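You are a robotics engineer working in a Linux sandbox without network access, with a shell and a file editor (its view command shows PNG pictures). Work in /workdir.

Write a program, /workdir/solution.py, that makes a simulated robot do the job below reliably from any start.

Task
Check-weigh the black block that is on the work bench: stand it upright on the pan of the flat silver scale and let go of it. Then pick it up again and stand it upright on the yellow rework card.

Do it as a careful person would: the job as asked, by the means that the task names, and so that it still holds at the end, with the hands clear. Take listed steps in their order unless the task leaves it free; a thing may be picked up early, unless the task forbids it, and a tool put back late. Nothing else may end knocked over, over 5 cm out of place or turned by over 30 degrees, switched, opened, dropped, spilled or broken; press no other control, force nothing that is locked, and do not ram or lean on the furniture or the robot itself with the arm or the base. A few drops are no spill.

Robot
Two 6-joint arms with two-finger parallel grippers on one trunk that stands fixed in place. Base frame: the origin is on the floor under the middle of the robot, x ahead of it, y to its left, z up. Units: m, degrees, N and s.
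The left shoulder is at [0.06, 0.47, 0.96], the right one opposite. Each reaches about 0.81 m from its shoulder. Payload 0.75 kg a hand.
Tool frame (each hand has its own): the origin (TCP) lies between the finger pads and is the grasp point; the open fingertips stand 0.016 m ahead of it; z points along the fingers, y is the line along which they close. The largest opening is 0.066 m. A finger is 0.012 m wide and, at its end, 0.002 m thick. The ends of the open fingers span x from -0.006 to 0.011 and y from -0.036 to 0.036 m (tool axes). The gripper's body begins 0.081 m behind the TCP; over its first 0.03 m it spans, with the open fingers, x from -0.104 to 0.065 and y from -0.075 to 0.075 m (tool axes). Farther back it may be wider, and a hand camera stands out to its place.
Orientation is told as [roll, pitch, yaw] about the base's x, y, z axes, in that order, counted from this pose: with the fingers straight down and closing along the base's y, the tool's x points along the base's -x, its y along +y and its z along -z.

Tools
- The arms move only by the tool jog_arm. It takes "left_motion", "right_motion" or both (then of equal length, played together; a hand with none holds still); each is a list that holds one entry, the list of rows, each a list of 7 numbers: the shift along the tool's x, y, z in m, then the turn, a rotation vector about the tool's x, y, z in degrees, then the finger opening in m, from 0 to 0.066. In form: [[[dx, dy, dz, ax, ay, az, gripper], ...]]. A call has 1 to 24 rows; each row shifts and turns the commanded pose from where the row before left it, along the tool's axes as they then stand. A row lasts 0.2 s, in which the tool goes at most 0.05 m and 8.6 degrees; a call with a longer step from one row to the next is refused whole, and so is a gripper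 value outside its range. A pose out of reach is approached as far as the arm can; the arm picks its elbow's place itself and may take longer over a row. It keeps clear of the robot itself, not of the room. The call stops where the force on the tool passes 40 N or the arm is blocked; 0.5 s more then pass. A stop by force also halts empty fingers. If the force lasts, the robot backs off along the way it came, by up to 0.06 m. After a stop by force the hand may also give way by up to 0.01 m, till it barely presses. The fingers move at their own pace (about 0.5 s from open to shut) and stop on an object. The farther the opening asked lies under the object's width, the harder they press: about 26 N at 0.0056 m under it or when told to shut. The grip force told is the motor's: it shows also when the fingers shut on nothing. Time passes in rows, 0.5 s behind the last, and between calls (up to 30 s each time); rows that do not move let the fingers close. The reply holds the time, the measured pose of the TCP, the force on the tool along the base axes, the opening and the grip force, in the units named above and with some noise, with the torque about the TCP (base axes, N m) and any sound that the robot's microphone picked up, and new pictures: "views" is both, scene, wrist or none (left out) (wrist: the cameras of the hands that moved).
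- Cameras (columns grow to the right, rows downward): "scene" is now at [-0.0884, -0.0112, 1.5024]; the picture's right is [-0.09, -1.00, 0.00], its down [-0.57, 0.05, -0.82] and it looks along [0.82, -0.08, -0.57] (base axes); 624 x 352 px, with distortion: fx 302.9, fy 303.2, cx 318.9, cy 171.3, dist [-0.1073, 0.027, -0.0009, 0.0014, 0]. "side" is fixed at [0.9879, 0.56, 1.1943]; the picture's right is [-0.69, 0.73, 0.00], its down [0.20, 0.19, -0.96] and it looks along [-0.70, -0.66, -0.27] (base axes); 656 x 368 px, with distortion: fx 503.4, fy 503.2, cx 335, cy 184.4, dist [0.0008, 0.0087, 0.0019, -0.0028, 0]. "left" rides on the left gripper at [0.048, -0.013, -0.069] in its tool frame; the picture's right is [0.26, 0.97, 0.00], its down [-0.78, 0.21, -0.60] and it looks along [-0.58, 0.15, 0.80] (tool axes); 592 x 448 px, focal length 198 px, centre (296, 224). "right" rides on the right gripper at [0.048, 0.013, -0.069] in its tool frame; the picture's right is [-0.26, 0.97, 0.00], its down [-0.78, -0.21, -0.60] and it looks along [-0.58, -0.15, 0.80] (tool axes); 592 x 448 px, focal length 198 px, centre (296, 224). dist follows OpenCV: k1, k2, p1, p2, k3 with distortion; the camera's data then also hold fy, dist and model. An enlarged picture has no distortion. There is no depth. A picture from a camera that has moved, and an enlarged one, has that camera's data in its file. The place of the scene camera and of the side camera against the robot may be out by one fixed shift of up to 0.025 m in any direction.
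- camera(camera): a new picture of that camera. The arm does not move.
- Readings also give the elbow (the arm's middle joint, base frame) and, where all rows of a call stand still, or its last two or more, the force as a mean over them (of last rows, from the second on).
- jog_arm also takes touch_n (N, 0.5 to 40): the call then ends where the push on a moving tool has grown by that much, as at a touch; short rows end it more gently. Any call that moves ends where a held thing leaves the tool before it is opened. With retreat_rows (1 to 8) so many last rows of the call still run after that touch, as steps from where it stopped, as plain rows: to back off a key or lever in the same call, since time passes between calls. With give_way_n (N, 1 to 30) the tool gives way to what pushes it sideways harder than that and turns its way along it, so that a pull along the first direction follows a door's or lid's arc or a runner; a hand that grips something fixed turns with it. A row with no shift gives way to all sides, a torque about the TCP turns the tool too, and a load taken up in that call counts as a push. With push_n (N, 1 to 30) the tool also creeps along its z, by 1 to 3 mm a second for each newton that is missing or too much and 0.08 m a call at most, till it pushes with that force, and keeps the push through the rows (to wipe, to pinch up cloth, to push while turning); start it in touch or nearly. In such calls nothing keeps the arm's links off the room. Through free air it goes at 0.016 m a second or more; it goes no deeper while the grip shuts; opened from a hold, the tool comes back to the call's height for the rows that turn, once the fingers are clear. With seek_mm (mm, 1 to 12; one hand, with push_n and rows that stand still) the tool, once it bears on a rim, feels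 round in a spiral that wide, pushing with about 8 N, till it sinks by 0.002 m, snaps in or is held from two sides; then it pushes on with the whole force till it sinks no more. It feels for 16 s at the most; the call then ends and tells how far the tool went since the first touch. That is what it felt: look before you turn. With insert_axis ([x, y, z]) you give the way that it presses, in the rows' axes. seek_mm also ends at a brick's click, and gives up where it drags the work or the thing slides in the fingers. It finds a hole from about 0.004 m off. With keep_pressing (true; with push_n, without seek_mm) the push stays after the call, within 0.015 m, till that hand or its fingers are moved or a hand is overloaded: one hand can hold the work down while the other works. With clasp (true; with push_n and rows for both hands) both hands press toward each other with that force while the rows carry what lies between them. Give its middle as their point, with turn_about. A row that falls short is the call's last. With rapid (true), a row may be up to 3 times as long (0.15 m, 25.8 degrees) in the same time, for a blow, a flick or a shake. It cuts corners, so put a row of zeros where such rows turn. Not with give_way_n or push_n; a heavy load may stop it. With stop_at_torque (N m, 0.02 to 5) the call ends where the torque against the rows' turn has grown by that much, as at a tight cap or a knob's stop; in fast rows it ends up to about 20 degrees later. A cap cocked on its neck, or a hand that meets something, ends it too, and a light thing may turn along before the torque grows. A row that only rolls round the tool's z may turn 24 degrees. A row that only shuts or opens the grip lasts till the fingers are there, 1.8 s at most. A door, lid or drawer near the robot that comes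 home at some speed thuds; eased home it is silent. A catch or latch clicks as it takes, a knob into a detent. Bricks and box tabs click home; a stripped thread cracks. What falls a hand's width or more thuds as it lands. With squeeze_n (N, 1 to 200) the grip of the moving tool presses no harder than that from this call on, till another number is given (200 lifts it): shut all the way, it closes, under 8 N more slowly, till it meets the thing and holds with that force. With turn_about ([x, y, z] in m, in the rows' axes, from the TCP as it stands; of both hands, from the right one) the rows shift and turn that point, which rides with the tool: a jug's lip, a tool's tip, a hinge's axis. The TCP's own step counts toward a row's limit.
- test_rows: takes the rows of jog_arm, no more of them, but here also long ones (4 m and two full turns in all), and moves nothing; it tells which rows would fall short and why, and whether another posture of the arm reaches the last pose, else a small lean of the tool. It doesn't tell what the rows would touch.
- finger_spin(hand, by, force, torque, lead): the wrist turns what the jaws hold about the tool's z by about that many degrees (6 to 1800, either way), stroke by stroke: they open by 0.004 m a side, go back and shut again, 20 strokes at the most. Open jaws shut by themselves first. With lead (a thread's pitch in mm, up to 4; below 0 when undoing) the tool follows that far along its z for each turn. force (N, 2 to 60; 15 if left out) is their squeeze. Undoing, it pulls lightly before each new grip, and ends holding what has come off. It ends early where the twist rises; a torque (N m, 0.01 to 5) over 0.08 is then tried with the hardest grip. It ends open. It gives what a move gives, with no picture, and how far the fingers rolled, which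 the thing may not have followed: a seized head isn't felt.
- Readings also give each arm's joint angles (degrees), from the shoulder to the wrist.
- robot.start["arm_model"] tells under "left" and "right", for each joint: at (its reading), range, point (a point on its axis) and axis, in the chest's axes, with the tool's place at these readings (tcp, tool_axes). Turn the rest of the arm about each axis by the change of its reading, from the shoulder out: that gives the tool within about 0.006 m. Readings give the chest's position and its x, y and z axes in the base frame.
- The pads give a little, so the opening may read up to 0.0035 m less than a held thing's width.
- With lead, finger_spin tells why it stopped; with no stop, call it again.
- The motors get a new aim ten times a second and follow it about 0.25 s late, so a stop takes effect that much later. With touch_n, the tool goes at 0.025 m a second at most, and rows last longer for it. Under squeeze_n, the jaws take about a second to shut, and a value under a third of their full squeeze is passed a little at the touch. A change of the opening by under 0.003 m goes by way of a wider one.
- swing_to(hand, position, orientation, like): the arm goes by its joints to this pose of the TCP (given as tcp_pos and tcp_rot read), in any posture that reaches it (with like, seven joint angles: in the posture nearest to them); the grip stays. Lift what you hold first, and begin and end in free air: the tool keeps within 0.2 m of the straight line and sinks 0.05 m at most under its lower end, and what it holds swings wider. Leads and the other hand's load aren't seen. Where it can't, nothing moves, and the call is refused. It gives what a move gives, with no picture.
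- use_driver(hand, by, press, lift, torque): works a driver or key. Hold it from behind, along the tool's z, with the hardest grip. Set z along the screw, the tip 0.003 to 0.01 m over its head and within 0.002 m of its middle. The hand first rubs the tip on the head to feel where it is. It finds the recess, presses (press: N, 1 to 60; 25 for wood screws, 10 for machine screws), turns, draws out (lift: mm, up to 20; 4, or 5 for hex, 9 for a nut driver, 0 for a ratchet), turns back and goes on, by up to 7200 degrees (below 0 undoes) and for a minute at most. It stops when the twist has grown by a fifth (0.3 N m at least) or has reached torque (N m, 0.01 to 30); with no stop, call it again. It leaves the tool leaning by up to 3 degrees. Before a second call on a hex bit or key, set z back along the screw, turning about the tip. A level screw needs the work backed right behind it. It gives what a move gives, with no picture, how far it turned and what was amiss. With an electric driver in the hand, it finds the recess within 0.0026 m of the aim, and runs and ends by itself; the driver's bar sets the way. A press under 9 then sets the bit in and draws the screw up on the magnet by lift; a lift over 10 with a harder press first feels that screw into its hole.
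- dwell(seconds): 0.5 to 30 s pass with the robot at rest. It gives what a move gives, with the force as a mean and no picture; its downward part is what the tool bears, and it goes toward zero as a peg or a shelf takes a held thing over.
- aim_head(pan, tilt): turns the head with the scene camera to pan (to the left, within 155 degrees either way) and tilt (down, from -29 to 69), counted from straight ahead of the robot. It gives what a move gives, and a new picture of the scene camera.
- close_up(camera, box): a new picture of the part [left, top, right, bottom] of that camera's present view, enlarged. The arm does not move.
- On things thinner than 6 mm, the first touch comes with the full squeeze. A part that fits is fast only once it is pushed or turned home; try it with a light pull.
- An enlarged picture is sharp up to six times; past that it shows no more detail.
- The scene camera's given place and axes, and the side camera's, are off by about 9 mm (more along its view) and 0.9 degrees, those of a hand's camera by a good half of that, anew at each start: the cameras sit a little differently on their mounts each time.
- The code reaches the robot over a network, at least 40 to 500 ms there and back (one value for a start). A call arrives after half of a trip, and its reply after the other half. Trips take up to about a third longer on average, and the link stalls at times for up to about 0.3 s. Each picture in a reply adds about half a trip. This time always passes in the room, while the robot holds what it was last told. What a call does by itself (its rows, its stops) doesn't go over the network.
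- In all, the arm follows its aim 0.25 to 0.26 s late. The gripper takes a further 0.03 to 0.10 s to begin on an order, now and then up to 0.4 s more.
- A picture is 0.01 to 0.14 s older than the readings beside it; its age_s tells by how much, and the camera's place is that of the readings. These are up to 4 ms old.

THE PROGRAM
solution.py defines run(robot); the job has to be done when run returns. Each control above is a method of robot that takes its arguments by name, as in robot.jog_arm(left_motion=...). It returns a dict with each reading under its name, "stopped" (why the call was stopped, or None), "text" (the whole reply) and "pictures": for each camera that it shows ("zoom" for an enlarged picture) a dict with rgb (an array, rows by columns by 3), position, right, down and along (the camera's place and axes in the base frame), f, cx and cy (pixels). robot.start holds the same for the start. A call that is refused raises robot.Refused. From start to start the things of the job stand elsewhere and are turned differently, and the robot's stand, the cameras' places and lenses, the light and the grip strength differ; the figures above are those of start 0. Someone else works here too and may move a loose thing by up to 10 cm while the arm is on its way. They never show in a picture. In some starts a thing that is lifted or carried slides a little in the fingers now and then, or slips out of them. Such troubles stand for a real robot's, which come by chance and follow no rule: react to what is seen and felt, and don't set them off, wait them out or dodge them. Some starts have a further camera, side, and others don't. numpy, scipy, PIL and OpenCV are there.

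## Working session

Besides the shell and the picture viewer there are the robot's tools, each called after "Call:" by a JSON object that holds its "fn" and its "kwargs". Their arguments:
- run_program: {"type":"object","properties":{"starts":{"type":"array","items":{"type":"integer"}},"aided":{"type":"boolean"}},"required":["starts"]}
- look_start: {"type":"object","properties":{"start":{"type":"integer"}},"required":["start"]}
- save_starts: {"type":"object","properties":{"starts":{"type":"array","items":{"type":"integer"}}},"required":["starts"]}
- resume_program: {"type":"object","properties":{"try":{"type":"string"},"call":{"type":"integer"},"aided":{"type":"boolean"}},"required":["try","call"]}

Start 0 reads:
time: 0.0
left_tcp_pos: [0.3375, 0.2476, 1.081]
left_tcp_rot: [0.5, 0.4, 0.0]
left_ft_force: [0.8, -0.9, 0.4]
left_ft_torque: [-0.06, -0.02, 0.0]
left_grip_width: 0.0659
left_grasp_force: 0.1
left_joint angles: [38.7, -0.2, 0.0, 86.3, -0.1, 94.6, 38.7]
left_elbow: [0.106, 0.4329, 1.2598]
right_tcp_pos: [0.3792, -0.6438, 1.0308]
right_tcp_rot: [0.8, 1.8, 0.0]
right_ft_force: [-0.6, -0.1, 1.3]
right_ft_torque: [0.06, 0.05, -0.01]
right_grip_width: 0.0659
right_grasp_force: 0.1
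right_joint angles: [-28.5, 2.3, 0.0, 92.8, -0.2, 86.9, -28.5]
right_elbow: [0.1229, -0.5041, 1.2569]
chest position: [-0.0, -0.0, 0.9601]
chest axes: [[1.0, -0.0002, 0.0], [0.0002, 1.0, 0.0], [0.0, 0.0, 1.0]]
head pan, tilt: [-5.4, 34.9]
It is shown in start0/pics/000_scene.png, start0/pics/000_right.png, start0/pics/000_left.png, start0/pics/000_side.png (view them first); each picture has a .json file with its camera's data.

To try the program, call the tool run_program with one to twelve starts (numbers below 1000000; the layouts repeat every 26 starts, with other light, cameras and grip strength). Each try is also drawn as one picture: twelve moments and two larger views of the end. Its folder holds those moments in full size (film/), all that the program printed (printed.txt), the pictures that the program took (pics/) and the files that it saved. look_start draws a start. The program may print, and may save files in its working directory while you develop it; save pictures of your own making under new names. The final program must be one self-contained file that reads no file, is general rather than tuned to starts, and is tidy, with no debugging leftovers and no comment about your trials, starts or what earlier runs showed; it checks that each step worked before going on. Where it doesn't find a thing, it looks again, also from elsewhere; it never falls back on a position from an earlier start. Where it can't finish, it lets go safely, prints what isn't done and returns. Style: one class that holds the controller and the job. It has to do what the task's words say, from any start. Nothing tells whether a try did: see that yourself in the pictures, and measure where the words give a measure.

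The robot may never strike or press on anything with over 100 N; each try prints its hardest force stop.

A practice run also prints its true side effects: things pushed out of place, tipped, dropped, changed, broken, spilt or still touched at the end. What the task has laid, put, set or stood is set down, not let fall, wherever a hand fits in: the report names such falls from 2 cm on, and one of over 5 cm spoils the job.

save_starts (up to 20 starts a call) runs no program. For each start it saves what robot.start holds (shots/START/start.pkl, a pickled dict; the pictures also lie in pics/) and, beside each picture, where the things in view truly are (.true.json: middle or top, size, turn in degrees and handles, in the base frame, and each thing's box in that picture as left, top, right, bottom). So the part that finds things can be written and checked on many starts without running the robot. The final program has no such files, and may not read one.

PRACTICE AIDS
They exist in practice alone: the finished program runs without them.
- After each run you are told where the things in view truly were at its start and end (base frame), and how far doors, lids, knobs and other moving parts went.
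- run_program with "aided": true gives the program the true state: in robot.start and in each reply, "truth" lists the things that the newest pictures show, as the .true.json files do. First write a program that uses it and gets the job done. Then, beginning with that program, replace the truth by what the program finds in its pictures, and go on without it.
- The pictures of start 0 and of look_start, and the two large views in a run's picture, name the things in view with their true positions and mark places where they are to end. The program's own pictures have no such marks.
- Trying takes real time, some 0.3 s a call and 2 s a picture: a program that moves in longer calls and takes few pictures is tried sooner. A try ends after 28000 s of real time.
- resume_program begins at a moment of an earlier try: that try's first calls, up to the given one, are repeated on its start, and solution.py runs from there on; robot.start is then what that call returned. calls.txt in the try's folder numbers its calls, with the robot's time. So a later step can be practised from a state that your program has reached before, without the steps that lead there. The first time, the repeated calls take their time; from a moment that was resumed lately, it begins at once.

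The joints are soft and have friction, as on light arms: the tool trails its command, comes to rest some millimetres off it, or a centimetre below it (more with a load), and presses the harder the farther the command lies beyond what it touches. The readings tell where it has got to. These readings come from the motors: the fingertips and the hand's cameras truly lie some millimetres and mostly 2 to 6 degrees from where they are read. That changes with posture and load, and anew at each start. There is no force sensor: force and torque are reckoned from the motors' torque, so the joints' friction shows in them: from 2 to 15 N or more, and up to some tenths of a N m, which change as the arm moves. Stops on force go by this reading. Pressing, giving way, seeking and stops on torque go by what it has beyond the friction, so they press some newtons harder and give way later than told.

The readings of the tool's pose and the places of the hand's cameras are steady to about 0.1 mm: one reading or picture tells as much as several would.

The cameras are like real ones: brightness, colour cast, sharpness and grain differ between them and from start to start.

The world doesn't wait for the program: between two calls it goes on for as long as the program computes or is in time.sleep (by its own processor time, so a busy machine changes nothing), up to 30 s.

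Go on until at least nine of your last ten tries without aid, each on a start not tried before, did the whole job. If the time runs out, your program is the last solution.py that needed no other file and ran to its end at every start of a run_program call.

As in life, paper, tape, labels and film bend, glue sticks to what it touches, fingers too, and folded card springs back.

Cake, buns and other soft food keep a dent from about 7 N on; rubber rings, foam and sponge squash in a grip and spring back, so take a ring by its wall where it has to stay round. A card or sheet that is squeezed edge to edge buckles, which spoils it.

```bash
cd /workdir && ls -laR . | head -60 && for f in start0/pics/*.json; do echo $f; cat $f; echo; done
```

```text
.:
total 16
drwxr-xr-x  4 agent agent 4096 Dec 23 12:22 .
drwxr-xr-x 22 root  root  4096 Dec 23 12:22 ..
drwxr-xr-x  2 agent agent 4096 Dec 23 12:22 pics
drwxr-xr-x  3 agent agent 4096 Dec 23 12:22 start0

./pics:
total 8
drwxr-xr-x 2 agent agent 4096 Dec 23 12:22 .
drwxr-xr-x 4 agent agent 4096 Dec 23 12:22 ..

./start0:
total 12
drwxr-xr-x 3 agent agent 4096 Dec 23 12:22 .
drwxr-xr-x 4 agent agent 4096 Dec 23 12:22 ..
drwxr-xr-x 2 agent agent 4096 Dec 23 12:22 pics

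./start0/pics:
total 1388
drwxr-xr-x 2 agent agent   4096 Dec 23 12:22 .
drwxr-xr-x 3 agent agent   4096 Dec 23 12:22 ..
-rw-r--r-- 1 agent agent    198 Jan  1  1970 000_left.json
-rw-r--r-- 1 agent agent 346514 Jan  1  1970 000_left.png
-rw-r--r-- 1 agent agent    199 Jan  1  1970 000_right.json
-rw-r--r-- 1 agent agent 346012 Jan  1  1970 000_right.png
-rw-r--r-- 1 agent agent    279 Jan  1  1970 000_scene.json
-rw-r--r-- 1 agent agent 340401 Jan  1  1970 000_scene.png
-rw-r--r-- 1 agent agent    272 Jan  1  1970 000_side.json
-rw-r--r-- 1 agent agent 353531 Jan  1  1970 000_side.png
start0/pics/000_left.json
{"position": [0.2897, 0.2344, 1.1503], "right": [-0.2569, 0.9664, 0.0099], "down": [0.7802, 0.2013, 0.5923], "along": [0.5704, 0.1598, -0.8057], "f": 198.1, "cx": 296.0, "cy": 224.0, "age_s": 0.017}
start0/pics/000_right.json
{"position": [0.3338, -0.632, 1.1019], "right": [0.2553, 0.9668, 0.0053], "down": [0.7944, -0.2129, 0.5688], "along": [0.5511, -0.1411, -0.8224], "f": 198.1, "cx": 296.0, "cy": 224.0, "age_s": 0.031}
start0/pics/000_scene.json
{"position": [-0.0884, -0.0112, 1.5024], "right": [-0.0942, -0.9956, 0.0], "down": [-0.5693, 0.0538, -0.8204], "along": [0.8168, -0.0773, -0.5718], "f": 302.9, "cx": 318.9, "cy": 171.3, "fy": 303.2, "dist": [-0.1073, 0.027, -0.0009, 0.0014, 0], "model": "radial", "age_s": 0.023}
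start0/pics/000_side.json
{"position": [0.9879, 0.56, 1.1943], "right": [-0.6869, 0.7268, 0.0], "down": [0.199, 0.1881, -0.9618], "along": [-0.699, -0.6606, -0.2738], "f": 503.4, "cx": 335.0, "cy": 184.4, "fy": 503.2, "dist": [0.0008, 0.0087, 0.0019, -0.0028, 0], "model": "radial", "age_s": 0.041}
```

View /workdir/start0/pics/000_scene.png

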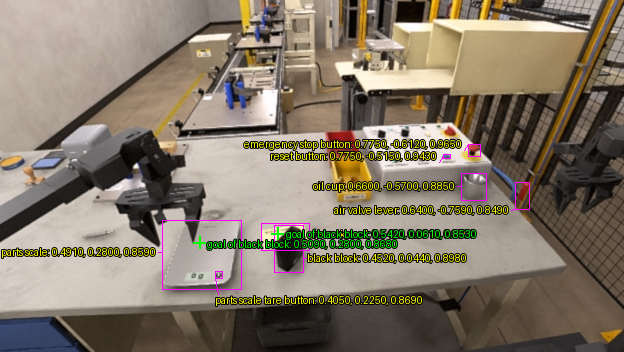

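View /workdir/start0/pics/000_right.png

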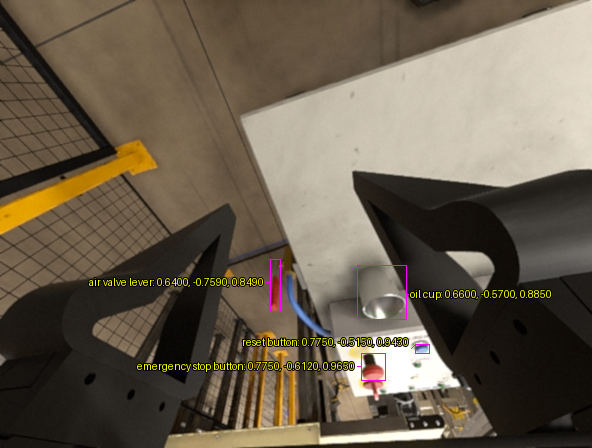

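View /workdir/start0/pics/000_left.png

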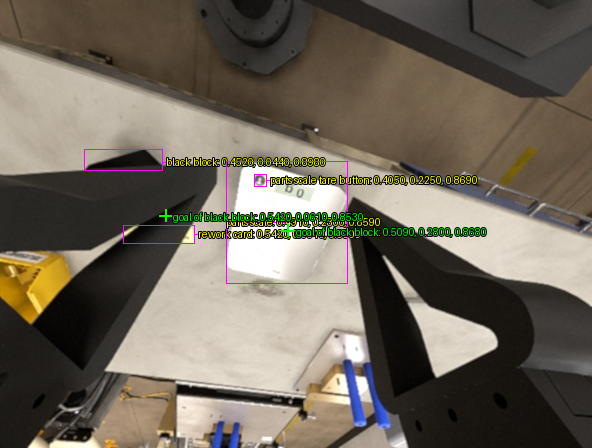

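View /workdir/start0/pics/000_side.png

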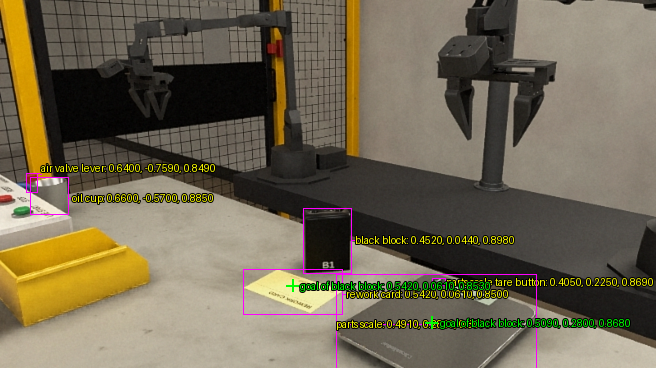

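Call:
{"fn": "save_starts", "kwargs": {"starts": [0,1,2,3,4,5,6,7,8,9,10,11,12,13,14,15,16,17,18,19]}}

```text
shots/0: start.pkl, pics/000_scene.true.json, pics/000_right.true.json, pics/000_left.true.json, pics/000_side.true.json
shots/1: start.pkl, pics/000_scene.true.json, pics/000_right.true.json, pics/000_left.true.json, pics/000_side.true.json
shots/2: start.pkl, pics/000_scene.true.json, pics/000_right.true.json, pics/000_left.true.json, pics/000_side.true.json
shots/3: start.pkl, pics/000_scene.true.json, pics/000_right.true.json, pics/000_left.true.json, pics/000_side.true.json
shots/4: start.pkl, pics/000_scene.true.json, pics/000_right.true.json, pics/000_left.true.json, pics/000_side.true.json
shots/5: start.pkl, pics/000_scene.true.json, pics/000_right.true.json, pics/000_left.true.json, pics/000_side.true.json
shots/6: start.pkl, pics/000_scene.true.json, pics/000_right.true.json, pics/000_left.true.json, pics/000_side.true.json
shots/7: start.pkl, pics/000_scene.true.json, pics/000_right.true.json, pics/000_left.true.json, pics/000_side.true.json
shots/8: start.pkl, pics/000_scene.true.json, pics/000_right.true.json, pics/000_left.true.json, pics/000_side.true.json
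shots/9: start.pkl, pics/000_scene.true.json, pics/000_right.true.json, pics/000_left.true.json, pics/000_side.true.json
shots/10: start.pkl, pics/000_scene.true.json, pics/000_right.true.json, pics/000_left.true.json, pics/000_side.true.json
shots/11: start.pkl, pics/000_scene.true.json, pics/000_right.true.json, pics/000_left.true.json, pics/000_side.true.json
shots/12: start.pkl, pics/000_scene.true.json, pics/000_right.true.json, pics/000_left.true.json, pics/000_side.true.json
shots/13: start.pkl, pics/000_scene.true.json, pics/000_right.true.json, pics/000_left.true.json, pics/000_side.true.json
shots/14: start.pkl, pics/000_scene.true.json, pics/000_right.true.json, pics/000_left.true.json, pics/000_side.true.json
shots/15: start.pkl, pics/000_scene.true.json, pics/000_right.true.json, pics/000_left.true.json, pics/000_side.true.json
shots/16: start.pkl, pics/000_scene.true.json, pics/000_right.true.json, pics/000_left.true.json, pics/000_side.true.json
shots/17: start.pkl, pics/000_scene.true.json, pics/000_right.true.json, pics/000_left.true.json, pics/000_side.true.json
shots/18: start.pkl, pics/000_scene.true.json, pics/000_right.true.json, pics/000_left.true.json, pics/000_side.true.json
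shots/19: start.pkl, pics/000_scene.true.json, pics/000_right.true.json, pics/000_left.true.json, pics/000_side.true.json
```

```bash
cd /workdir && ls -R shots | head -40; nproc; free -g; python3 -c "import cv2, scipy, numpy, sys; print(cv2.__version__, scipy.__version__, numpy.__version__, sys.version)"; pip list 2>/dev/null
```

```text
shots:
0
1
10
11
12
13
14
15
16
17
18
19
2
3
4
5
6
7
8
9

shots/0:
pics
start.pkl

shots/0/pics:
000_left.json
000_left.png
000_left.true.json
000_right.json
000_right.png
000_right.true.json
000_scene.json
000_scene.png
000_scene.true.json
000_side.json
000_side.png
000_side.true.json

2
               total        used        free      shared  buff/cache   available
Mem:               3           0           3           0           0           3
Swap:              0           0           0
4.12.0 1.16.1 2.3.5 3.13.15 (main, Aug  5 2026, 12:25:43) [GCC 15.3.0]
```

```bash
cd /workdir && cat shots/0/pics/000_scene.true.json; echo; cat shots/0/pics/000_left.true.json; echo; python3 -c "
import pickle
d=pickle.load(open('shots/0/start.pkl','rb'))
for k,v in d.items():
    if k=='pictures':
        for c,p in v.items(): print(c,{a:(b if a!='rgb' else (b.shape,b.dtype)) for a,b in p.items()})
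    else: print(k,':',v)
"
```

```text
{"time_s": 0.0, "things": [{"name": "black block", "centre": [0.452, 0.044, 0.898], "size": [0.072, 0.036, 0.096], "yaw": 142.0, "tilt": 0, "foot_top_z": [0.85, 0.946], "box": [274, 225, 303, 272]}, {"name": "parts scale pan", "top": [0.509, 0.28, 0.868], "size": [0.146, 0.14], "yaw": -90.0}, {"name": "rework card", "centre": [0.542, 0.061, 0.85], "size": [0.127, 0.076, 0.0], "yaw": -82.0, "tilt": 0, "foot_top_z": [0.85, 0.85], "box": [261, 223, 309, 250]}, {"name": "parts scale tare button", "centre": [0.405, 0.225, 0.869], "handles": [[0.405, 0.225, 0.871]], "moves": "slides", "axis": [0.0, 0.0, -1.0], "now": -0.0, "shut_open": [0.0, 0.002], "box": [215, 271, 222, 278]}, {"name": "parts scale", "centre": [0.491, 0.28, 0.859], "size": [0.17, 0.22, 0.018], "yaw": -90.0, "tilt": 0, "foot_top_z": [0.85, 0.868], "box": [162, 220, 241, 289]}, {"name": "oil cup", "centre": [0.66, -0.57, 0.885], "size": [0.068, 0.066, 0.07], "yaw": -90.0, "tilt": 0, "foot_top_z": [0.85, 0.92], "box": [461, 173, 486, 200]}, {"name": "air valve lever", "centre": [0.64, -0.759, 0.849], "handles": [[0.64, -0.759, 0.87]], "moves": "turns", "axis": [0.0, -1.0, 0.0], "pivot": [0.64, -0.759, 0.79], "now": 0.0, "shut_open": [0.0, 90.0], "box": [515, 182, 529, 209]}, {"name": "emergency stop button", "centre": [0.775, -0.612, 0.965], "handles": [[0.775, -0.612, 0.971]], "moves": "slides", "axis": [0.0, 0.0, -1.0], "now": 0.0, "shut_open": [0.0, 0.007], "box": [468, 144, 480, 156]}, {"name": "reset button", "centre": [0.775, -0.515, 0.943], "handles": [[0.775, -0.515, 0.947]], "moves": "slides", "axis": [0.0, 0.0, -1.0], "now": -0.0, "shut_open": [0.0, 0.004], "box": [443, 154, 450, 158]}]}
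{"time_s": 0.0, "things": [{"name": "black block", "centre": [0.452, 0.044, 0.898], "size": [0.072, 0.036, 0.096], "yaw": 142.0, "tilt": 0, "foot_top_z": [0.85, 0.946], "box": [84, 149, 162, 170]}, {"name": "parts scale pan", "top": [0.509, 0.28, 0.868], "size": [0.146, 0.14], "yaw": -90.0}, {"name": "rework card", "centre": [0.542, 0.061, 0.85], "size": [0.127, 0.076, 0.0], "yaw": -82.0, "tilt": 0, "foot_top_z": [0.85, 0.85], "box": [123, 225, 194, 243]}, {"name": "parts scale tare button", "centre": [0.405, 0.225, 0.869], "handles": [[0.405, 0.225, 0.871]], "moves": "slides", "axis": [0.0, 0.0, -1.0], "now": -0.0, "shut_open": [0.0, 0.002], "box": [254, 174, 266, 186]}, {"name": "parts scale", "centre": [0.491, 0.28, 0.859], "size": [0.17, 0.22, 0.018], "yaw": -90.0, "tilt": 0, "foot_top_z": [0.85, 0.868], "box": [226, 161, 347, 283]}, {"name": "oil cup", "centre": [0.66, -0.57, 0.885], "size": [0.068, 0.066, 0.07], "yaw": -90.0, "tilt": 0, "foot_top_z": [0.85, 0.92]}, {"name": "air valve lever", "centre": [0.64, -0.759, 0.849], "handles": [[0.64, -0.759, 0.87]], "moves": "turns", "axis": [0.0, -1.0, 0.0], "pivot": [0.64, -0.759, 0.79], "now": 0.0, "shut_open": [0.0, 90.0]}, {"name": "emergency stop button", "centre": [0.775, -0.612, 0.965], "handles": [[0.775, -0.612, 0.971]], "moves": "slides", "axis": [0.0, 0.0, -1.0], "now": 0.0, "shut_open": [0.0, 0.007]}, {"name": "reset button", "centre": [0.775, -0.515, 0.943], "handles": [[0.775, -0.515, 0.947]], "moves": "slides", "axis": [0.0, 0.0, -1.0], "now": -0.0, "shut_open": [0.0, 0.004]}]}
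stopped : None
text : time: 0.0
left_tcp_pos: [0.3375, 0.2476, 1.081]
left_tcp_rot: [0.5, 0.4, 0.0]
left_ft_force: [0.8, -0.9, 0.4]
left_ft_torque: [-0.06, -0.02, 0.0]
left_grip_width: 0.0659
left_grasp_force: 0.1
left_joint angles: [38.7, -0.2, 0.0, 86.3, -0.1, 94.6, 38.7]
left_elbow: [0.106, 0.4329, 1.2598]
right_tcp_pos: [0.3792, -0.6438, 1.0308]
right_tcp_rot: [0.8, 1.8, 0.0]
right_ft_force: [-0.6, -0.1, 1.3]
right_ft_torque: [0.06, 0.05, -0.01]
right_grip_width: 0.0659
right_grasp_force: 0.1
right_joint angles: [-28.5, 2.3, 0.0, 92.8, -0.2, 86.9, -28.5]
right_elbow: [0.1229, -0.5041, 1.2569]
chest position: [-0.0, -0.0, 0.9601]
chest axes: [[1.0, -0.0002, 0.0], [0.0002, 1.0, 0.0], [0.0, 0.0, 1.0]]
head pan, tilt: [-5.4, 34.9]
time : 0.0
left_tcp_pos : [0.3375, 0.2476, 1.081]
left_tcp_rot : [0.5, 0.4, 0.0]
left_ft_force : [0.8, -0.9, 0.4]
left_ft_torque : [-0.06, -0.02, 0.0]
left_grip_width : 0.0659
left_grasp_force : 0.1
left_joint angles : [38.7, -0.2, 0.0, 86.3, -0.1, 94.6, 38.7]
left_elbow : [0.106, 0.4329, 1.2598]
right_tcp_pos : [0.3792, -0.6438, 1.0308]
right_tcp_rot : [0.8, 1.8, 0.0]
right_ft_force : [-0.6, -0.1, 1.3]
right_ft_torque : [0.06, 0.05, -0.01]
right_grip_width : 0.0659
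right_grasp_force : 0.1
right_joint angles : [-28.5, 2.3, 0.0, 92.8, -0.2, 86.9, -28.5]
right_elbow : [0.1229, -0.5041, 1.2569]
chest position : [-0.0, -0.0, 0.9601]
chest axes : [[1.0, -0.0002, 0.0], [0.0002, 1.0, 0.0], [0.0, 0.0, 1.0]]
head pan, tilt : [-5.4, 34.9]
scene {'position': array([-0.0884, -0.0112,  1.5024]), 'right': array([-0.0942, -0.9956,  0.    ]), 'down': array([-0.5693,  0.0538, -0.8204]), 'along': array([ 0.8168, -0.0773, -0.5718]), 'f': 302.9, 'cx': 318.9, 'cy': 171.3, 'fy': 303.2, 'dist': array([-0.1073,  0.027 , -0.0009,  0.0014,  0.    ]), 'model': 'radial', 'age_s': 0.023, 'rgb': ((352, 624, 3), dtype('uint8'))}
right {'position': array([ 0.3338, -0.632 ,  1.1019]), 'right': array([0.2553, 0.9668, 0.0053]), 'down': array([ 0.7944, -0.2129,  0.5688]), 'along': array([ 0.5511, -0.1411, -0.8224]), 'f': 198.1, 'cx': 296.0, 'cy': 224.0, 'age_s': 0.031, 'rgb': ((448, 592, 3), dtype('uint8'))}
left {'position': array([0.2897, 0.2344, 1.1503]), 'right': array([-0.2569,  0.9664,  0.0099]), 'down': array([0.7802, 0.2013, 0.5923]), 'along': array([ 0.5704,  0.1598, -0.8057]), 'f': 198.1, 'cx': 296.0, 'cy': 224.0, 'age_s': 0.017, 'rgb': ((448, 592, 3), dtype('uint8'))}
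side {'position': array([0.9879, 0.56  , 1.1943]), 'right': array([-0.6869,  0.7268,  0.    ]), 'down': array([ 0.199 ,  0.1881, -0.9618]), 'along': array([-0.699 , -0.6606, -0.2738]), 'f': 503.4, 'cx': 335.0, 'cy': 184.4, 'fy': 503.2, 'dist': array([ 0.0008,  0.0087,  0.0019, -0.0028,  0.    ]), 'model': 'radial', 'age_s': 0.041, 'rgb': ((368, 656, 3), dtype('uint8'))}
arm_model : {'left': {'at': [38.75, -0.21, 0.0, 86.3, -0.07, 94.56, 38.68], 'range': [[-175.0, 175.0], [-104.0, 70.0], [0.0, 0.0], [2.0, 178.0], [-175.0, 175.0], [-105.0, 126.0], [-175.0, 175.0]], 'point': [[0.06, 0.47, -0.048], [0.06, 0.47, 0.0], [0.06, 0.47, 0.0], [0.1056, 0.4334, 0.3002], [0.2612, 0.3085, 0.3139], [0.339, 0.2461, 0.3207], [0.3382, 0.2469, 0.2159]], 'axis': [[0.0, 0.0, -1.0], [0.6259, 0.7799, 0.0], [0.0, 0.0, 0.0], [0.6259, 0.7799, 0.0], [-0.7781, 0.6244, -0.0682], [0.6258, 0.78, 0.0012], [0.0081, -0.0081, 0.9999]], 'slides': [False, False, False, False, False, False, False], 'tcp': [0.3375, 0.2477, 0.1209], 'tool_axes': [[-1.0, 0.0003, 0.0073], [0.0004, 1.0, 0.0081], [-0.0073, 0.0081, -0.9999]]}, 'right': {'at': [-28.47, 2.32, 0.0, 92.81, -0.16, 86.85, -28.49], 'range': [[-175.0, 175.0], [-104.0, 70.0], [0.0, 0.0], [2.0, 178.0], [-175.0, 175.0], [-105.0, 126.0], [-175.0, 175.0]], 'point': [[0.06, -0.47, -0.0481], [0.06, -0.47, 0.0], [0.06, -0.47, 0.0], [0.123, -0.5042, 0.2973], [0.2981, -0.5991, 0.2794], [0.3857, -0.6466, 0.2705], [0.3823, -0.6451, 0.1658]], 'axis': [[0.0, 0.0, 1.0], [0.4767, 0.8791, 0.0], [0.0, 0.0, 0.0], [0.4767, 0.8791, 0.0], [0.8755, -0.4748, -0.0894], [0.4765, 0.8792, -0.0029], [-0.0318, 0.014, -0.9994]], 'slides': [False, False, False, False, False, False, False], 'tcp': [0.3794, -0.6438, 0.0709], 'tool_axes': [[-0.9995, 0.0001, 0.031], [0.0005, 0.9999, 0.014], [-0.031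, 0.014, -0.9994]]}}
```

Call:
{"fn": "save_starts", "kwargs": {"starts": [20,21,22,23,24,25,26,27,28,29,30,31,32,33,34,35,36,37,38,39]}}

```text
shots/20: start.pkl, pics/000_scene.true.json, pics/000_right.true.json, pics/000_left.true.json, pics/000_side.true.json
shots/21: start.pkl, pics/000_scene.true.json, pics/000_right.true.json, pics/000_left.true.json, pics/000_side.true.json
shots/22: start.pkl, pics/000_scene.true.json, pics/000_right.true.json, pics/000_left.true.json, pics/000_side.true.json
shots/23: start.pkl, pics/000_scene.true.json, pics/000_right.true.json, pics/000_left.true.json, pics/000_side.true.json
shots/24: start.pkl, pics/000_scene.true.json, pics/000_right.true.json, pics/000_left.true.json, pics/000_side.true.json
shots/25: start.pkl, pics/000_scene.true.json, pics/000_right.true.json, pics/000_left.true.json, pics/000_side.true.json
shots/26: start.pkl, pics/000_scene.true.json, pics/000_right.true.json, pics/000_left.true.json, pics/000_side.true.json
shots/27: start.pkl, pics/000_scene.true.json, pics/000_right.true.json, pics/000_left.true.json, pics/000_side.true.json
shots/28: start.pkl, pics/000_scene.true.json, pics/000_right.true.json, pics/000_left.true.json, pics/000_side.true.json
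shots/29: start.pkl, pics/000_scene.true.json, pics/000_right.true.json, pics/000_left.true.json, pics/000_side.true.json
shots/30: start.pkl, pics/000_scene.true.json, pics/000_right.true.json, pics/000_left.true.json, pics/000_side.true.json
shots/31: start.pkl, pics/000_scene.true.json, pics/000_right.true.json, pics/000_left.true.json, pics/000_side.true.json
shots/32: start.pkl, pics/000_scene.true.json, pics/000_right.true.json, pics/000_left.true.json, pics/000_side.true.json
shots/33: start.pkl, pics/000_scene.true.json, pics/000_right.true.json, pics/000_left.true.json, pics/000_side.true.json
shots/34: start.pkl, pics/000_scene.true.json, pics/000_right.true.json, pics/000_left.true.json, pics/000_side.true.json
shots/35: start.pkl, pics/000_scene.true.json, pics/000_right.true.json, pics/000_left.true.json, pics/000_side.true.json
shots/36: start.pkl, pics/000_scene.true.json, pics/000_right.true.json, pics/000_left.true.json, pics/000_side.true.json
shots/37: start.pkl, pics/000_scene.true.json, pics/000_right.true.json, pics/000_left.true.json, pics/000_side.true.json
shots/38: start.pkl, pics/000_scene.true.json, pics/000_right.true.json, pics/000_left.true.json, pics/000_side.true.json
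shots/39: start.pkl, pics/000_scene.true.json, pics/000_right.true.json, pics/000_left.true.json, pics/000_side.true.json
```

```bash
cd /workdir && mkdir -p dev && cat > dev/summ.py <<'E'
import pickle, json, glob, numpy as np
for s in range(40):
    d=pickle.load(open(f'shots/{s}/start.pkl','rb'))
    T={}
    for f in glob.glob(f'shots/{s}/pics/*.true.json'):
        for t in json.load(open(f))['things']: T[t['name']]=t
    b=T.get('black block');p=T.get('parts scale pan');c=T.get('rework card');sc=T.get('parts scale')
    print(s,'B',b['centre'],b['size'],b['yaw'],b['tilt'],'| P',p['top'],p['size'],p['yaw'],'| S',sc['centre'],sc['size'],'| C',c['centre'],c['size'],c['yaw'], 'side' in d['pictures'])
    print('     ',d['left_tcp_pos'],d['left_tcp_rot'],d['right_tcp_pos'],d['right_tcp_rot'],d['head pan, tilt'],d['chest position'],d['pictures']['scene']['position'],d['pictures']['scene']['rgb'].shape,d['pictures']['scene']['f'],d['pictures']['left']['f'], [k for k in T if k not in('black block','parts scale pan','rework card','parts scale','parts scale tare button','oil cup','air valve lever','emergency stop button','reset button')])
E
python3 dev/summ.py
```

```text
0 B [0.452, 0.044, 0.898] [0.072, 0.036, 0.096] 142.0 0 | P [0.509, 0.28, 0.868] [0.146, 0.14] -90.0 | S [0.491, 0.28, 0.859] [0.17, 0.22, 0.018] | C [0.542, 0.061, 0.85] [0.127, 0.076, 0.0] -82.0 True
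      [0.3375, 0.2476, 1.081] [0.5, 0.4, 0.0] [0.3792, -0.6438, 1.0308] [0.8, 1.8, 0.0] [-5.4, 34.9] [-0.0, -0.0, 0.9601] [-0.0884 -0.0112  1.5024] (352, 624, 3) 302.9 198.1 []
1 B [0.358, 0.067, 0.898] [0.072, 0.036, 0.096] -59.0 0 | P [0.548, 0.174, 0.868] [0.146, 0.14] -90.0 | S [0.53, 0.174, 0.859] [0.17, 0.22, 0.018] | C [0.604, -0.053, 0.85] [0.127, 0.076, 0.0] -137.0 True
      [0.3118, 0.1694, 1.0814] [0.5, 0.3, 0.0] [0.3393, -0.1013, 1.0435] [-0.6, 0.5, 0.0] [18.1, 56.0] [-0.0002, 0.0001, 0.96] [-0.1194  0.0287  1.463 ] (352, 624, 3) 337.2 198.1 ['pivot bush', 'parts bin']
2 B [0.323, 0.152, 0.898] [0.072, 0.036, 0.096] -158.0 0 | P [0.548, 0.31, 0.868] [0.146, 0.14] -90.0 | S [0.53, 0.31, 0.859] [0.17, 0.22, 0.018] | C [0.483, 0.013, 0.85] [0.127, 0.076, 0.0] 162.0 True
      [0.2742, 0.2253, 1.1576] [0.4, 0.3, 0.0] [0.2898, 0.0083, 1.0434] [-0.7, 0.3, 0.0] [28.9, 55.1] [0.0001, 0.0002, 0.96] [-0.1251  0.0452  1.4645] (352, 624, 3) 314.3 198.1 []
3 B [0.435, -0.009, 0.898] [0.072, 0.036, 0.096] 82.0 0 | P [0.548, 0.128, 0.868] [0.146, 0.14] -90.0 | S [0.53, 0.128, 0.859] [0.17, 0.22, 0.018] | C [0.498, -0.135, 0.85] [0.127, 0.076, 0.0] -22.0 True
      [0.3192, 0.1527, 1.0452] [0.5, 0.4, 0.0] [0.2685, -0.1088, 1.0732] [-0.5, 0.4, 0.1] [2.2, 52.6] [-0.0001, -0.0001, 0.96] [-0.1096  0.0038  1.4687] (352, 624, 3) 255.6 198.1 ['pivot bush']
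4 B [0.356, 0.087, 0.898] [0.072, 0.036, 0.096] 155.0 0 | P [0.548, 0.127, 0.868] [0.146, 0.14] -90.0 | S [0.53, 0.127, 0.859] [0.17, 0.22, 0.018] | C [0.5, -0.188, 0.85] [0.127, 0.076, 0.0] 27.0 True
      [0.3305, 0.1273, 1.0445] [0.7, 0.5, -0.1] [0.2749, -0.092, 1.0828] [-0.6, 0.3, 0.1] [-19.4, 52.4] [-0.0, -0.0002, 0.9601] [-0.1149 -0.0325  1.469 ] (352, 624, 3) 249.2 198.1 []
5 B [0.31, 0.006, 0.898] [0.072, 0.036, 0.096] -157.0 0 | P [0.537, 0.23, 0.868] [0.146, 0.14] -90.0 | S [0.519, 0.23, 0.859] [0.17, 0.22, 0.018] | C [0.464, -0.069, 0.85] [0.127, 0.076, 0.0] -21.0 True
      [0.3443, 0.2381, 1.0981] [0.3, 0.4, -0.1] [0.3315, -0.1246, 1.044] [-0.6, 0.4, 0.0] [-11.7, 59.8] [0.0001, -0.0001, 0.9599] [-0.1229 -0.0174  1.4571] (352, 624, 3) 258.1 198.1 ['pivot bush', 'parts bin', 'line start button']
6 B [0.327, -0.021, 0.898] [0.072, 0.036, 0.096] -120.0 0 | P [0.548, 0.217, 0.868] [0.146, 0.14] -90.0 | S [0.53, 0.217, 0.859] [0.17, 0.22, 0.018] | C [0.601, -0.057, 0.85] [0.127, 0.076, 0.0] 4.0 True
      [0.2935, 0.1989, 1.1174] [0.3, 0.4, -0.1] [0.3283, -0.1325, 1.045] [-0.6, 0.4, 0.1] [-8.3, 45.5] [-0.0, 0.0001, 0.9601] [-0.1006 -0.0154  1.4815] (352, 624, 3) 318.8 198.1 ['pivot bush', 'parts bin', 'line start button']
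7 B [0.436, 0.174, 0.898] [0.072, 0.036, 0.096] 89.0 0 | P [0.595, 0.23, 0.868] [0.146, 0.14] -90.0 | S [0.577, 0.23, 0.859] [0.17, 0.22, 0.018] | C [0.543, -0.068, 0.85] [0.127, 0.076, 0.0] -80.0 True
      [0.3208, 0.2694, 1.1159] [0.4, 0.3, -0.1] [0.2819, -0.0682, 1.0447] [-0.5, 0.3, 0.2] [-7.2, 42.7] [0.0001, 0.0001, 0.96] [-0.097  -0.014   1.4868] (352, 624, 3) 259.2 198.1 ['pivot bush']
8 B [0.312, -0.071, 0.898] [0.072, 0.036, 0.096] 39.0 0 | P [0.498, 0.082, 0.868] [0.146, 0.14] -90.0 | S [0.48, 0.082, 0.859] [0.17, 0.22, 0.018] | C [0.591, -0.095, 0.85] [0.127, 0.076, 0.0] 65.0 True
      [0.3222, 0.1469, 1.0451] [0.6, 0.4, -0.1] [0.3669, -0.2014, 1.0457] [-0.4, 0.4, 0.1] [-13.8, 52.2] [-0.0, -0.0, 0.9601] [-0.1118 -0.0234  1.4694] (352, 624, 3) 284.3 198.1 ['pivot bush', 'parts bin', 'line start button', 'plug gauge']
9 B [0.337, 0.057, 0.898] [0.072, 0.036, 0.096] 166.0 0 | P [0.548, 0.355, 0.868] [0.146, 0.14] -90.0 | S [0.53, 0.355, 0.859] [0.17, 0.22, 0.018] | C [0.483, 0.076, 0.85] [0.127, 0.076, 0.0] -14.0 True
      [0.3311, 0.2556, 1.0774] [0.4, 0.5, -0.1] [0.2898, -0.0019, 1.0438] [-0.7, 0.3, 0.1] [25.9, 43.1] [-0.0, -0.0001, 0.9599] [-0.1077  0.0483  1.486 ] (352, 624, 3) 280.6 198.1 []
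10 B [0.342, 0.009, 0.898] [0.072, 0.036, 0.096] 8.0 0 | P [0.548, 0.152, 0.868] [0.146, 0.14] -90.0 | S [0.53, 0.152, 0.859] [0.17, 0.22, 0.018] | C [0.446, -0.134, 0.85] [0.127, 0.076, 0.0] 177.0 True
      [0.3345, 0.1162, 1.0447] [0.5, 0.5, 0.0] [0.2698, -0.1062, 1.0697] [-0.5, 0.4, 0.1] [8.1, 45.0] [-0.0001, 0.0001, 0.9599] [-0.1001  0.0153  1.4823] (352, 624, 3) 308.1 198.1 ['pivot bush']
11 B [0.414, -0.198, 0.898] [0.072, 0.036, 0.096] 39.0 0 | P [0.549, 0.08, 0.868] [0.146, 0.14] -90.0 | S [0.531, 0.08, 0.859] [0.17, 0.22, 0.018] | C [0.58, -0.19, 0.85] [0.127, 0.076, 0.0] -155.0 True
      [0.2868, 0.0419, 1.0719] [0.6, 0.4, -0.1] [0.2899, -0.2029, 1.131] [-0.4, 0.4, 0.2] [8.1, 50.2] [0.0001, -0.0, 0.9601] [-0.107   0.0143  1.4728] (352, 624, 3) 293.5 198.1 ['pivot bush']
12 B [0.326, 0.119, 0.898] [0.072, 0.036, 0.096] -122.0 0 | P [0.548, 0.218, 0.868] [0.146, 0.14] -90.0 | S [0.53, 0.218, 0.859] [0.17, 0.22, 0.018] | C [0.493, -0.099, 0.85] [0.127, 0.076, 0.0] 43.0 True
      [0.3069, 0.1781, 1.107] [0.5, 0.3, -0.1] [0.2865, -0.0455, 1.0439] [-0.8, 0.3, 0.0] [12.6, 42.5] [0.0, -0.0001, 0.96] [-0.0985  0.0243  1.4871] (352, 624, 3) 315.7 198.1 []
13 B [0.459, -0.083, 0.898] [0.072, 0.036, 0.096] -69.0 0 | P [0.586, 0.13, 0.868] [0.146, 0.14] -90.0 | S [0.568, 0.13, 0.859] [0.17, 0.22, 0.018] | C [0.645, -0.091, 0.85] [0.127, 0.076, 0.0] 28.0 True
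      [0.2635, 0.1222, 1.0845] [0.6, 0.2, -0.1] [0.319, -0.1525, 1.0451] [-0.5, 0.6, 0.0] [-1.0, 32.0] [-0.0, 0.0001, 0.96] [-0.0853 -0.0022  1.5085] (352, 624, 3) 269.3 198.1 ['pivot bush']
14 B [0.348, -0.054, 0.898] [0.072, 0.036, 0.096] -45.0 0 | P [0.548, 0.187, 0.868] [0.146, 0.14] -90.0 | S [0.53, 0.187, 0.859] [0.17, 0.22, 0.018] | C [0.501, -0.138, 0.85] [0.127, 0.076, 0.0] -93.0 True
      [0.335, 0.1155, 1.0445] [0.6, 0.4, 0.0] [0.3197, -0.1522, 1.0456] [-0.4, 0.4, 0.1] [14.1, 38.2] [-0.0, 0.0002, 0.96] [-0.0945  0.0281  1.4957] (352, 624, 3) 249.8 198.1 ['pivot bush', 'parts bin']
15 B [0.255, 0.137, 0.898] [0.072, 0.036, 0.096] -94.0 0 | P [0.458, 0.18, 0.868] [0.146, 0.14] -90.0 | S [0.44, 0.18, 0.859] [0.17, 0.22, 0.018] | C [0.562, -0.043, 0.85] [0.127, 0.076, 0.0] 149.0 True
      [0.4052, 0.2681, 1.0454] [0.3, 0.6, 0.0] [0.2858, -0.0469, 1.0433] [-0.6, 0.2, 0.0] [3.4, 53.0] [0.0001, -0.0, 0.9599] [-0.1103  0.0057  1.4681] (352, 624, 3) 289.8 198.1 ['plug gauge', 'pivot bush']
16 B [0.318, -0.112, 0.898] [0.072, 0.036, 0.096] 61.0 0 | P [0.548, 0.082, 0.868] [0.146, 0.14] -90.0 | S [0.53, 0.082, 0.859] [0.17, 0.22, 0.018] | C [0.49, -0.096, 0.85] [0.127, 0.076, 0.0] -85.0 True
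      [0.2694, 0.1077, 1.099] [0.5, 0.4, -0.1] [0.3584, -0.2155, 1.0458] [-0.4, 0.4, 0.1] [-9.2, 41.1] [-0.0, 0.0001, 0.96] [-0.0958 -0.018   1.4898] (352, 624, 3) 298.6 198.1 ['pivot bush', 'parts bin', 'line start button']
17 B [0.349, 0.059, 0.898] [0.072, 0.036, 0.096] 162.0 0 | P [0.498, 0.358, 0.868] [0.146, 0.14] -90.0 | S [0.48, 0.358, 0.859] [0.17, 0.22, 0.018] | C [0.624, 0.102, 0.85] [0.127, 0.076, 0.0] -18.0 True
      [0.3151, 0.3495, 1.1591] [0.2, 0.3, -0.1] [0.2891, -0.0283, 1.0438] [-0.6, 0.3, 0.1] [16.0, 48.0] [0.0, -0.0, 0.9601] [-0.107   0.0287  1.4767] (352, 624, 3) 249.0 198.1 ['pivot bush']
18 B [0.307, 0.169, 0.898] [0.072, 0.036, 0.096] -100.0 0 | P [0.498, 0.305, 0.868] [0.146, 0.14] -90.0 | S [0.48, 0.305, 0.859] [0.17, 0.22, 0.018] | C [0.499, 0.117, 0.85] [0.127, 0.076, 0.0] 138.0 True
      [0.3912, 0.4528, 1.1255] [0.1, 0.6, -0.1] [0.3958, -0.4693, 1.0368] [0.0, 0.5, -0.1] [14.3, 39.6] [0.0003, 0.0001, 0.96] [-0.0961  0.0282  1.4928] (352, 624, 3) 257.8 198.1 ['line start button', 'stop button', 'pivot bush', 'parts bin', 'far belt button', 'near belt button', 'plug gauge']
19 B [0.354, -0.054, 0.898] [0.072, 0.036, 0.096] 166.0 0 | P [0.498, 0.19, 0.868] [0.146, 0.14] -90.0 | S [0.48, 0.19, 0.859] [0.17, 0.22, 0.018] | C [0.567, -0.126, 0.85] [0.127, 0.076, 0.0] -154.0 True
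      [0.3328, 0.121, 1.0444] [0.7, 0.6, -0.2] [0.3213, -0.1494, 1.0451] [-0.6, 0.3, 0.1] [5.9, 51.5] [0.0, 0.0001, 0.9601] [-0.1084  0.0102  1.4705] (352, 624, 3) 267.0 198.1 ['pivot bush', 'parts bin']
20 B [0.358, 0.0, 0.898] [0.072, 0.036, 0.096] 95.0 0 | P [0.548, 0.101, 0.868] [0.146, 0.14] -90.0 | S [0.53, 0.101, 0.859] [0.17, 0.22, 0.018] | C [0.553, -0.107, 0.85] [0.127, 0.076, 0.0] -85.0 True
      [0.3336, 0.1205, 1.0451] [0.5, 0.4, 0.0] [0.3122, -0.1669, 1.0453] [-0.5, 0.5, 0.1] [1.8, 54.9] [-0.0001, 0.0001, 0.9598] [-0.1131  0.0029  1.4649] (352, 624, 3) 302.3 198.1 ['pivot bush', 'parts bin']
21 B [0.334, -0.176, 0.898] [0.072, 0.036, 0.096] -13.0 0 | P [0.548, 0.126, 0.868] [0.146, 0.14] -90.0 | S [0.53, 0.126, 0.859] [0.17, 0.22, 0.018] | C [0.48, -0.085, 0.85] [0.127, 0.076, 0.0] -109.0 True
      [0.284, 0.0592, 1.0441] [0.6, 0.4, -0.1] [0.3119, -0.1677, 1.0732] [-0.5, 0.3, 0.1] [13.2, 48.3] [0.0001, 0.0, 0.96] [-0.1061  0.0237  1.4761] (352, 624, 3) 309.6 198.1 ['pivot bush']
22 B [0.361, -0.078, 0.898] [0.072, 0.036, 0.096] -23.0 0 | P [0.498, 0.219, 0.868] [0.146, 0.14] -90.0 | S [0.48, 0.219, 0.859] [0.17, 0.22, 0.018] | C [0.577, -0.082, 0.85] [0.127, 0.076, 0.0] -35.0 True
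      [0.3323, 0.1207, 1.0446] [0.5, 0.5, -0.1] [0.3314, -0.1246, 1.0448] [-0.6, 0.3, 0.0] [5.3, 47.6] [-0.0001, 0.0001, 0.9599] [-0.1029  0.0097  1.4775] (352, 624, 3) 318.8 198.1 ['pivot bush', 'parts bin']
23 B [0.434, -0.044, 0.898] [0.072, 0.036, 0.096] 83.0 0 | P [0.548, 0.264, 0.868] [0.146, 0.14] -90.0 | S [0.53, 0.264, 0.859] [0.17, 0.22, 0.018] | C [0.588, 0.03, 0.85] [0.127, 0.076, 0.0] 164.0 True
      [0.3641, 0.2071, 1.0449] [0.6, 0.5, -0.1] [0.3619, -0.6726, 1.0304] [1.1, 1.8, 0.0] [6.4, 53.9] [-0.0, 0.0001, 0.9599] [-0.1121  0.0107  1.4665] (352, 624, 3) 297.8 198.1 ['stop button']
24 B [0.43, -0.156, 0.898] [0.072, 0.036, 0.096] -74.0 0 | P [0.598, 0.126, 0.868] [0.146, 0.14] -90.0 | S [0.58, 0.126, 0.859] [0.17, 0.22, 0.018] | C [0.602, -0.053, 0.85] [0.127, 0.076, 0.0] -100.0 True
      [0.2702, 0.1064, 1.0906] [0.5, 0.2, -0.1] [0.3246, -0.1412, 1.0452] [-0.5, 0.3, 0.0] [-10.0, 42.5] [0.0001, -0.0, 0.96] [-0.0976 -0.0193  1.4871] (352, 624, 3) 320.5 198.1 ['pivot bush']
25 B [0.34, 0.128, 0.898] [0.072, 0.036, 0.096] 163.0 0 | P [0.548, 0.212, 0.868] [0.146, 0.14] -90.0 | S [0.53, 0.212, 0.859] [0.17, 0.22, 0.018] | C [0.575, -0.022, 0.85] [0.127, 0.076, 0.0] -132.0 True
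      [0.2849, 0.2114, 1.1318] [0.4, 0.3, -0.1] [0.2855, -0.0505, 1.0438] [-0.6, 0.3, 0.0] [7.7, 44.1] [-0.0001, 0.0, 0.9601] [-0.0988  0.0146  1.484 ] (352, 624, 3) 316.7 198.1 ['pivot bush']
26 B [0.452, 0.044, 0.898] [0.072, 0.036, 0.096] 142.0 0 | P [0.509, 0.28, 0.868] [0.146, 0.14] -90.0 | S [0.491, 0.28, 0.859] [0.17, 0.22, 0.018] | C [0.542, 0.061, 0.85] [0.127, 0.076, 0.0] -82.0 True
      [0.2761, 0.2221, 1.1455] [0.5, 0.3, 0.0] [0.2841, -0.0577, 1.0434] [-0.8, 0.4, 0.1] [7.7, 40.9] [-0.0001, 0.0001, 0.9599] [-0.0951  0.0152  1.4902] (352, 624, 3) 270.8 198.1 []
27 B [0.358, 0.067, 0.898] [0.072, 0.036, 0.096] -59.0 0 | P [0.548, 0.174, 0.868] [0.146, 0.14] -90.0 | S [0.53, 0.174, 0.859] [0.17, 0.22, 0.018] | C [0.604, -0.053, 0.85] [0.127, 0.076, 0.0] -137.0 True
      [0.2996, 0.1901, 1.0832] [0.4, 0.3, 0.0] [0.285, -0.0532, 1.0436] [-0.6, 0.3, -0.1] [10.9, 43.8] [-0.0001, 0.0, 0.9599] [-0.0995  0.0207  1.4846] (352, 624, 3) 260.0 198.1 []
28 B [0.323, 0.152, 0.898] [0.072, 0.036, 0.096] -158.0 0 | P [0.548, 0.31, 0.868] [0.146, 0.14] -90.0 | S [0.53, 0.31, 0.859] [0.17, 0.22, 0.018] | C [0.483, 0.013, 0.85] [0.127, 0.076, 0.0] 162.0 True
      [0.345, 0.3391, 1.0875] [0.2, 0.3, -0.1] [0.2878, -0.0338, 1.0436] [-0.7, 0.3, 0.0] [-8.6, 61.6] [0.0002, 0.0001, 0.96] [-0.1251 -0.0123  1.4545] (352, 624, 3) 250.5 198.1 []
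29 B [0.435, -0.009, 0.898] [0.072, 0.036, 0.096] 82.0 0 | P [0.548, 0.128, 0.868] [0.146, 0.14] -90.0 | S [0.53, 0.128, 0.859] [0.17, 0.22, 0.018] | C [0.498, -0.135, 0.85] [0.127, 0.076, 0.0] -22.0 True
      [0.3334, 0.12, 1.0446] [0.5, 0.5, 0.0] [0.272, -0.0997, 1.0836] [-0.6, 0.3, 0.0] [-9.0, 44.9] [0.0, -0.0001, 0.96] [-0.1002 -0.0168  1.4825] (352, 624, 3) 302.2 198.1 ['pivot bush']
30 B [0.356, 0.087, 0.898] [0.072, 0.036, 0.096] 155.0 0 | P [0.548, 0.127, 0.868] [0.146, 0.14] -90.0 | S [0.53, 0.127, 0.859] [0.17, 0.22, 0.018] | C [0.5, -0.188, 0.85] [0.127, 0.076, 0.0] 27.0 True
      [0.3192, 0.1539, 1.045] [0.5, 0.4, -0.1] [0.3327, -0.1217, 1.0445] [-0.6, 0.4, 0.0] [-5.0, 40.9] [-0.0001, 0.0001, 0.9601] [-0.0944 -0.0099  1.4902] (352, 624, 3) 245.8 198.1 ['pivot bush', 'parts bin']
31 B [0.31, 0.006, 0.898] [0.072, 0.036, 0.096] -157.0 0 | P [0.537, 0.23, 0.868] [0.146, 0.14] -90.0 | S [0.519, 0.23, 0.859] [0.17, 0.22, 0.018] | C [0.464, -0.069, 0.85] [0.127, 0.076, 0.0] -21.0 True
      [0.3645, 0.2052, 1.0454] [0.4, 0.5, -0.1] [0.2803, -0.0754, 1.0902] [-0.7, 0.3, 0.0] [23.6, 56.2] [-0.0, 0.0, 0.9602] [-0.1228  0.0369  1.4628] (352, 624, 3) 263.9 198.1 ['pivot bush']
32 B [0.327, -0.021, 0.898] [0.072, 0.036, 0.096] -120.0 0 | P [0.548, 0.217, 0.868] [0.146, 0.14] -90.0 | S [0.53, 0.217, 0.859] [0.17, 0.22, 0.018] | C [0.601, -0.057, 0.85] [0.127, 0.076, 0.0] 4.0 True
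      [0.2969, 0.1927, 1.1053] [0.3, 0.3, 0.0] [0.2792, -0.0784, 1.0738] [-0.5, 0.3, 0.2] [24.1, 43.1] [0.0, 0.0, 0.96] [-0.1062  0.045   1.4861] (352, 624, 3) 335.1 198.1 ['pivot bush']
33 B [0.436, 0.174, 0.898] [0.072, 0.036, 0.096] 89.0 0 | P [0.595, 0.23, 0.868] [0.146, 0.14] -90.0 | S [0.577, 0.23, 0.859] [0.17, 0.22, 0.018] | C [0.543, -0.068, 0.85] [0.127, 0.076, 0.0] -80.0 True
      [0.3796, 0.3092, 1.0463] [0.2, 0.6, -0.1] [0.3398, -0.098, 1.0446] [-0.6, 0.4, 0.1] [17.1, 38.6] [-0.0001, -0.0, 0.96] [-0.0966  0.034   1.4948] (352, 624, 3) 338.5 198.1 ['pivot bush', 'parts bin', 'plug gauge']
34 B [0.312, -0.071, 0.898] [0.072, 0.036, 0.096] 39.0 0 | P [0.498, 0.082, 0.868] [0.146, 0.14] -90.0 | S [0.48, 0.082, 0.859] [0.17, 0.22, 0.018] | C [0.591, -0.095, 0.85] [0.127, 0.076, 0.0] 65.0 True
      [0.339, 0.1024, 1.0443] [0.7, 0.4, -0.1] [0.3202, -0.1521, 1.0668] [-0.4, 0.3, 0.0] [18.7, 54.8] [-0.0002, 0.0001, 0.96] [-0.1179  0.0303  1.4651] (352, 624, 3) 252.6 198.1 ['pivot bush', 'parts bin']
35 B [0.337, 0.057, 0.898] [0.072, 0.036, 0.096] 166.0 0 | P [0.548, 0.355, 0.868] [0.146, 0.14] -90.0 | S [0.53, 0.355, 0.859] [0.17, 0.22, 0.018] | C [0.483, 0.076, 0.85] [0.127, 0.076, 0.0] -14.0 True
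      [0.4233, 0.3851, 1.0863] [0.1, 0.6, -0.1] [0.2865, -0.0428, 1.0443] [-0.6, 0.3, 0.1] [35.0, 46.8] [-0.0001, -0.0001, 0.9599] [-0.1203  0.0606  1.4791] (352, 624, 3) 303.7 198.1 []
36 B [0.342, 0.009, 0.898] [0.072, 0.036, 0.096] 8.0 0 | P [0.548, 0.152, 0.868] [0.146, 0.14] -90.0 | S [0.53, 0.152, 0.859] [0.17, 0.22, 0.018] | C [0.446, -0.134, 0.85] [0.127, 0.076, 0.0] 177.0 True
      [0.3274, 0.1351, 1.0448] [0.5, 0.5, 0.0] [0.3376, -0.1061, 1.0443] [-0.6, 0.5, 0.1] [9.0, 43.8] [0.0, -0.0, 0.96] [-0.0988  0.0171  1.4845] (352, 624, 3) 315.1 198.1 ['pivot bush', 'parts bin']
37 B [0.414, -0.198, 0.898] [0.072, 0.036, 0.096] 39.0 0 | P [0.549, 0.08, 0.868] [0.146, 0.14] -90.0 | S [0.531, 0.08, 0.859] [0.17, 0.22, 0.018] | C [0.58, -0.19, 0.85] [0.127, 0.076, 0.0] -155.0 True
      [0.2878, 0.0352, 1.0445] [0.6, 0.4, -0.1] [0.3804, -0.2561, 1.0694] [-0.2, 0.5, 0.0] [4.9, 40.1] [0.0001, 0.0, 0.96] [-0.0936  0.0096  1.4917] (352, 624, 3) 271.3 198.1 ['pivot bush', 'parts bin', 'line start button']
38 B [0.326, 0.119, 0.898] [0.072, 0.036, 0.096] -122.0 0 | P [0.548, 0.218, 0.868] [0.146, 0.14] -90.0 | S [0.53, 0.218, 0.859] [0.17, 0.22, 0.018] | C [0.493, -0.099, 0.85] [0.127, 0.076, 0.0] 43.0 True
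      [0.3273, 0.2615, 1.1128] [0.4, 0.3, 0.0] [0.285, -0.0541, 1.0438] [-0.7, 0.3, 0.0] [11.3, 41.2] [-0.0001, 0.0, 0.96] [-0.0965  0.022   1.4897] (352, 624, 3) 274.5 198.1 []
39 B [0.459, -0.083, 0.898] [0.072, 0.036, 0.096] -69.0 0 | P [0.586, 0.13, 0.868] [0.146, 0.14] -90.0 | S [0.568, 0.13, 0.859] [0.17, 0.22, 0.018] | C [0.645, -0.091, 0.85] [0.127, 0.076, 0.0] 29.0 True
      [0.2775, 0.085, 1.0683] [0.6, 0.2, 0.0] [0.3207, -0.7249, 1.0547] [1.4, 1.5, 0.0] [19.7, 48.5] [0.0001, 0.0, 0.9601] [-0.1097  0.0349  1.4759] (352, 624, 3) 328.4 198.1 []
```

```bash
cd /workdir && cat > dev/mont.py <<'E'
import pickle, sys, numpy as np, cv2
def mont(ims, cols, w=624,h=352):
    ims=[cv2.resize(i,(w,h)) for i in ims]
    while len(ims)%cols: ims.append(np.zeros_like(ims[0]))
    return np.vstack([np.hstack(ims[i:i+cols]) for i in range(0,len(ims),cols)])
if __name__=='__main__':
  for k,(a,b) in enumerate([(0,9),(9,18),(18,27)]):
    ims=[]
    for s in range(a,b):
        d=pickle.load(open(f'shots/{s}/start.pkl','rb'))
        im=d['pictures']['scene']['rgb'][:,:,::-1].copy()
        cv2.putText(im,str(s),(5,25),0,0.9,(0,255,0),2)
        ims.append(im)
    cv2.imwrite(f'dev/m{k}.png',mont(ims,3))
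E
python3 dev/mont.py
```

```text
(no output)
```

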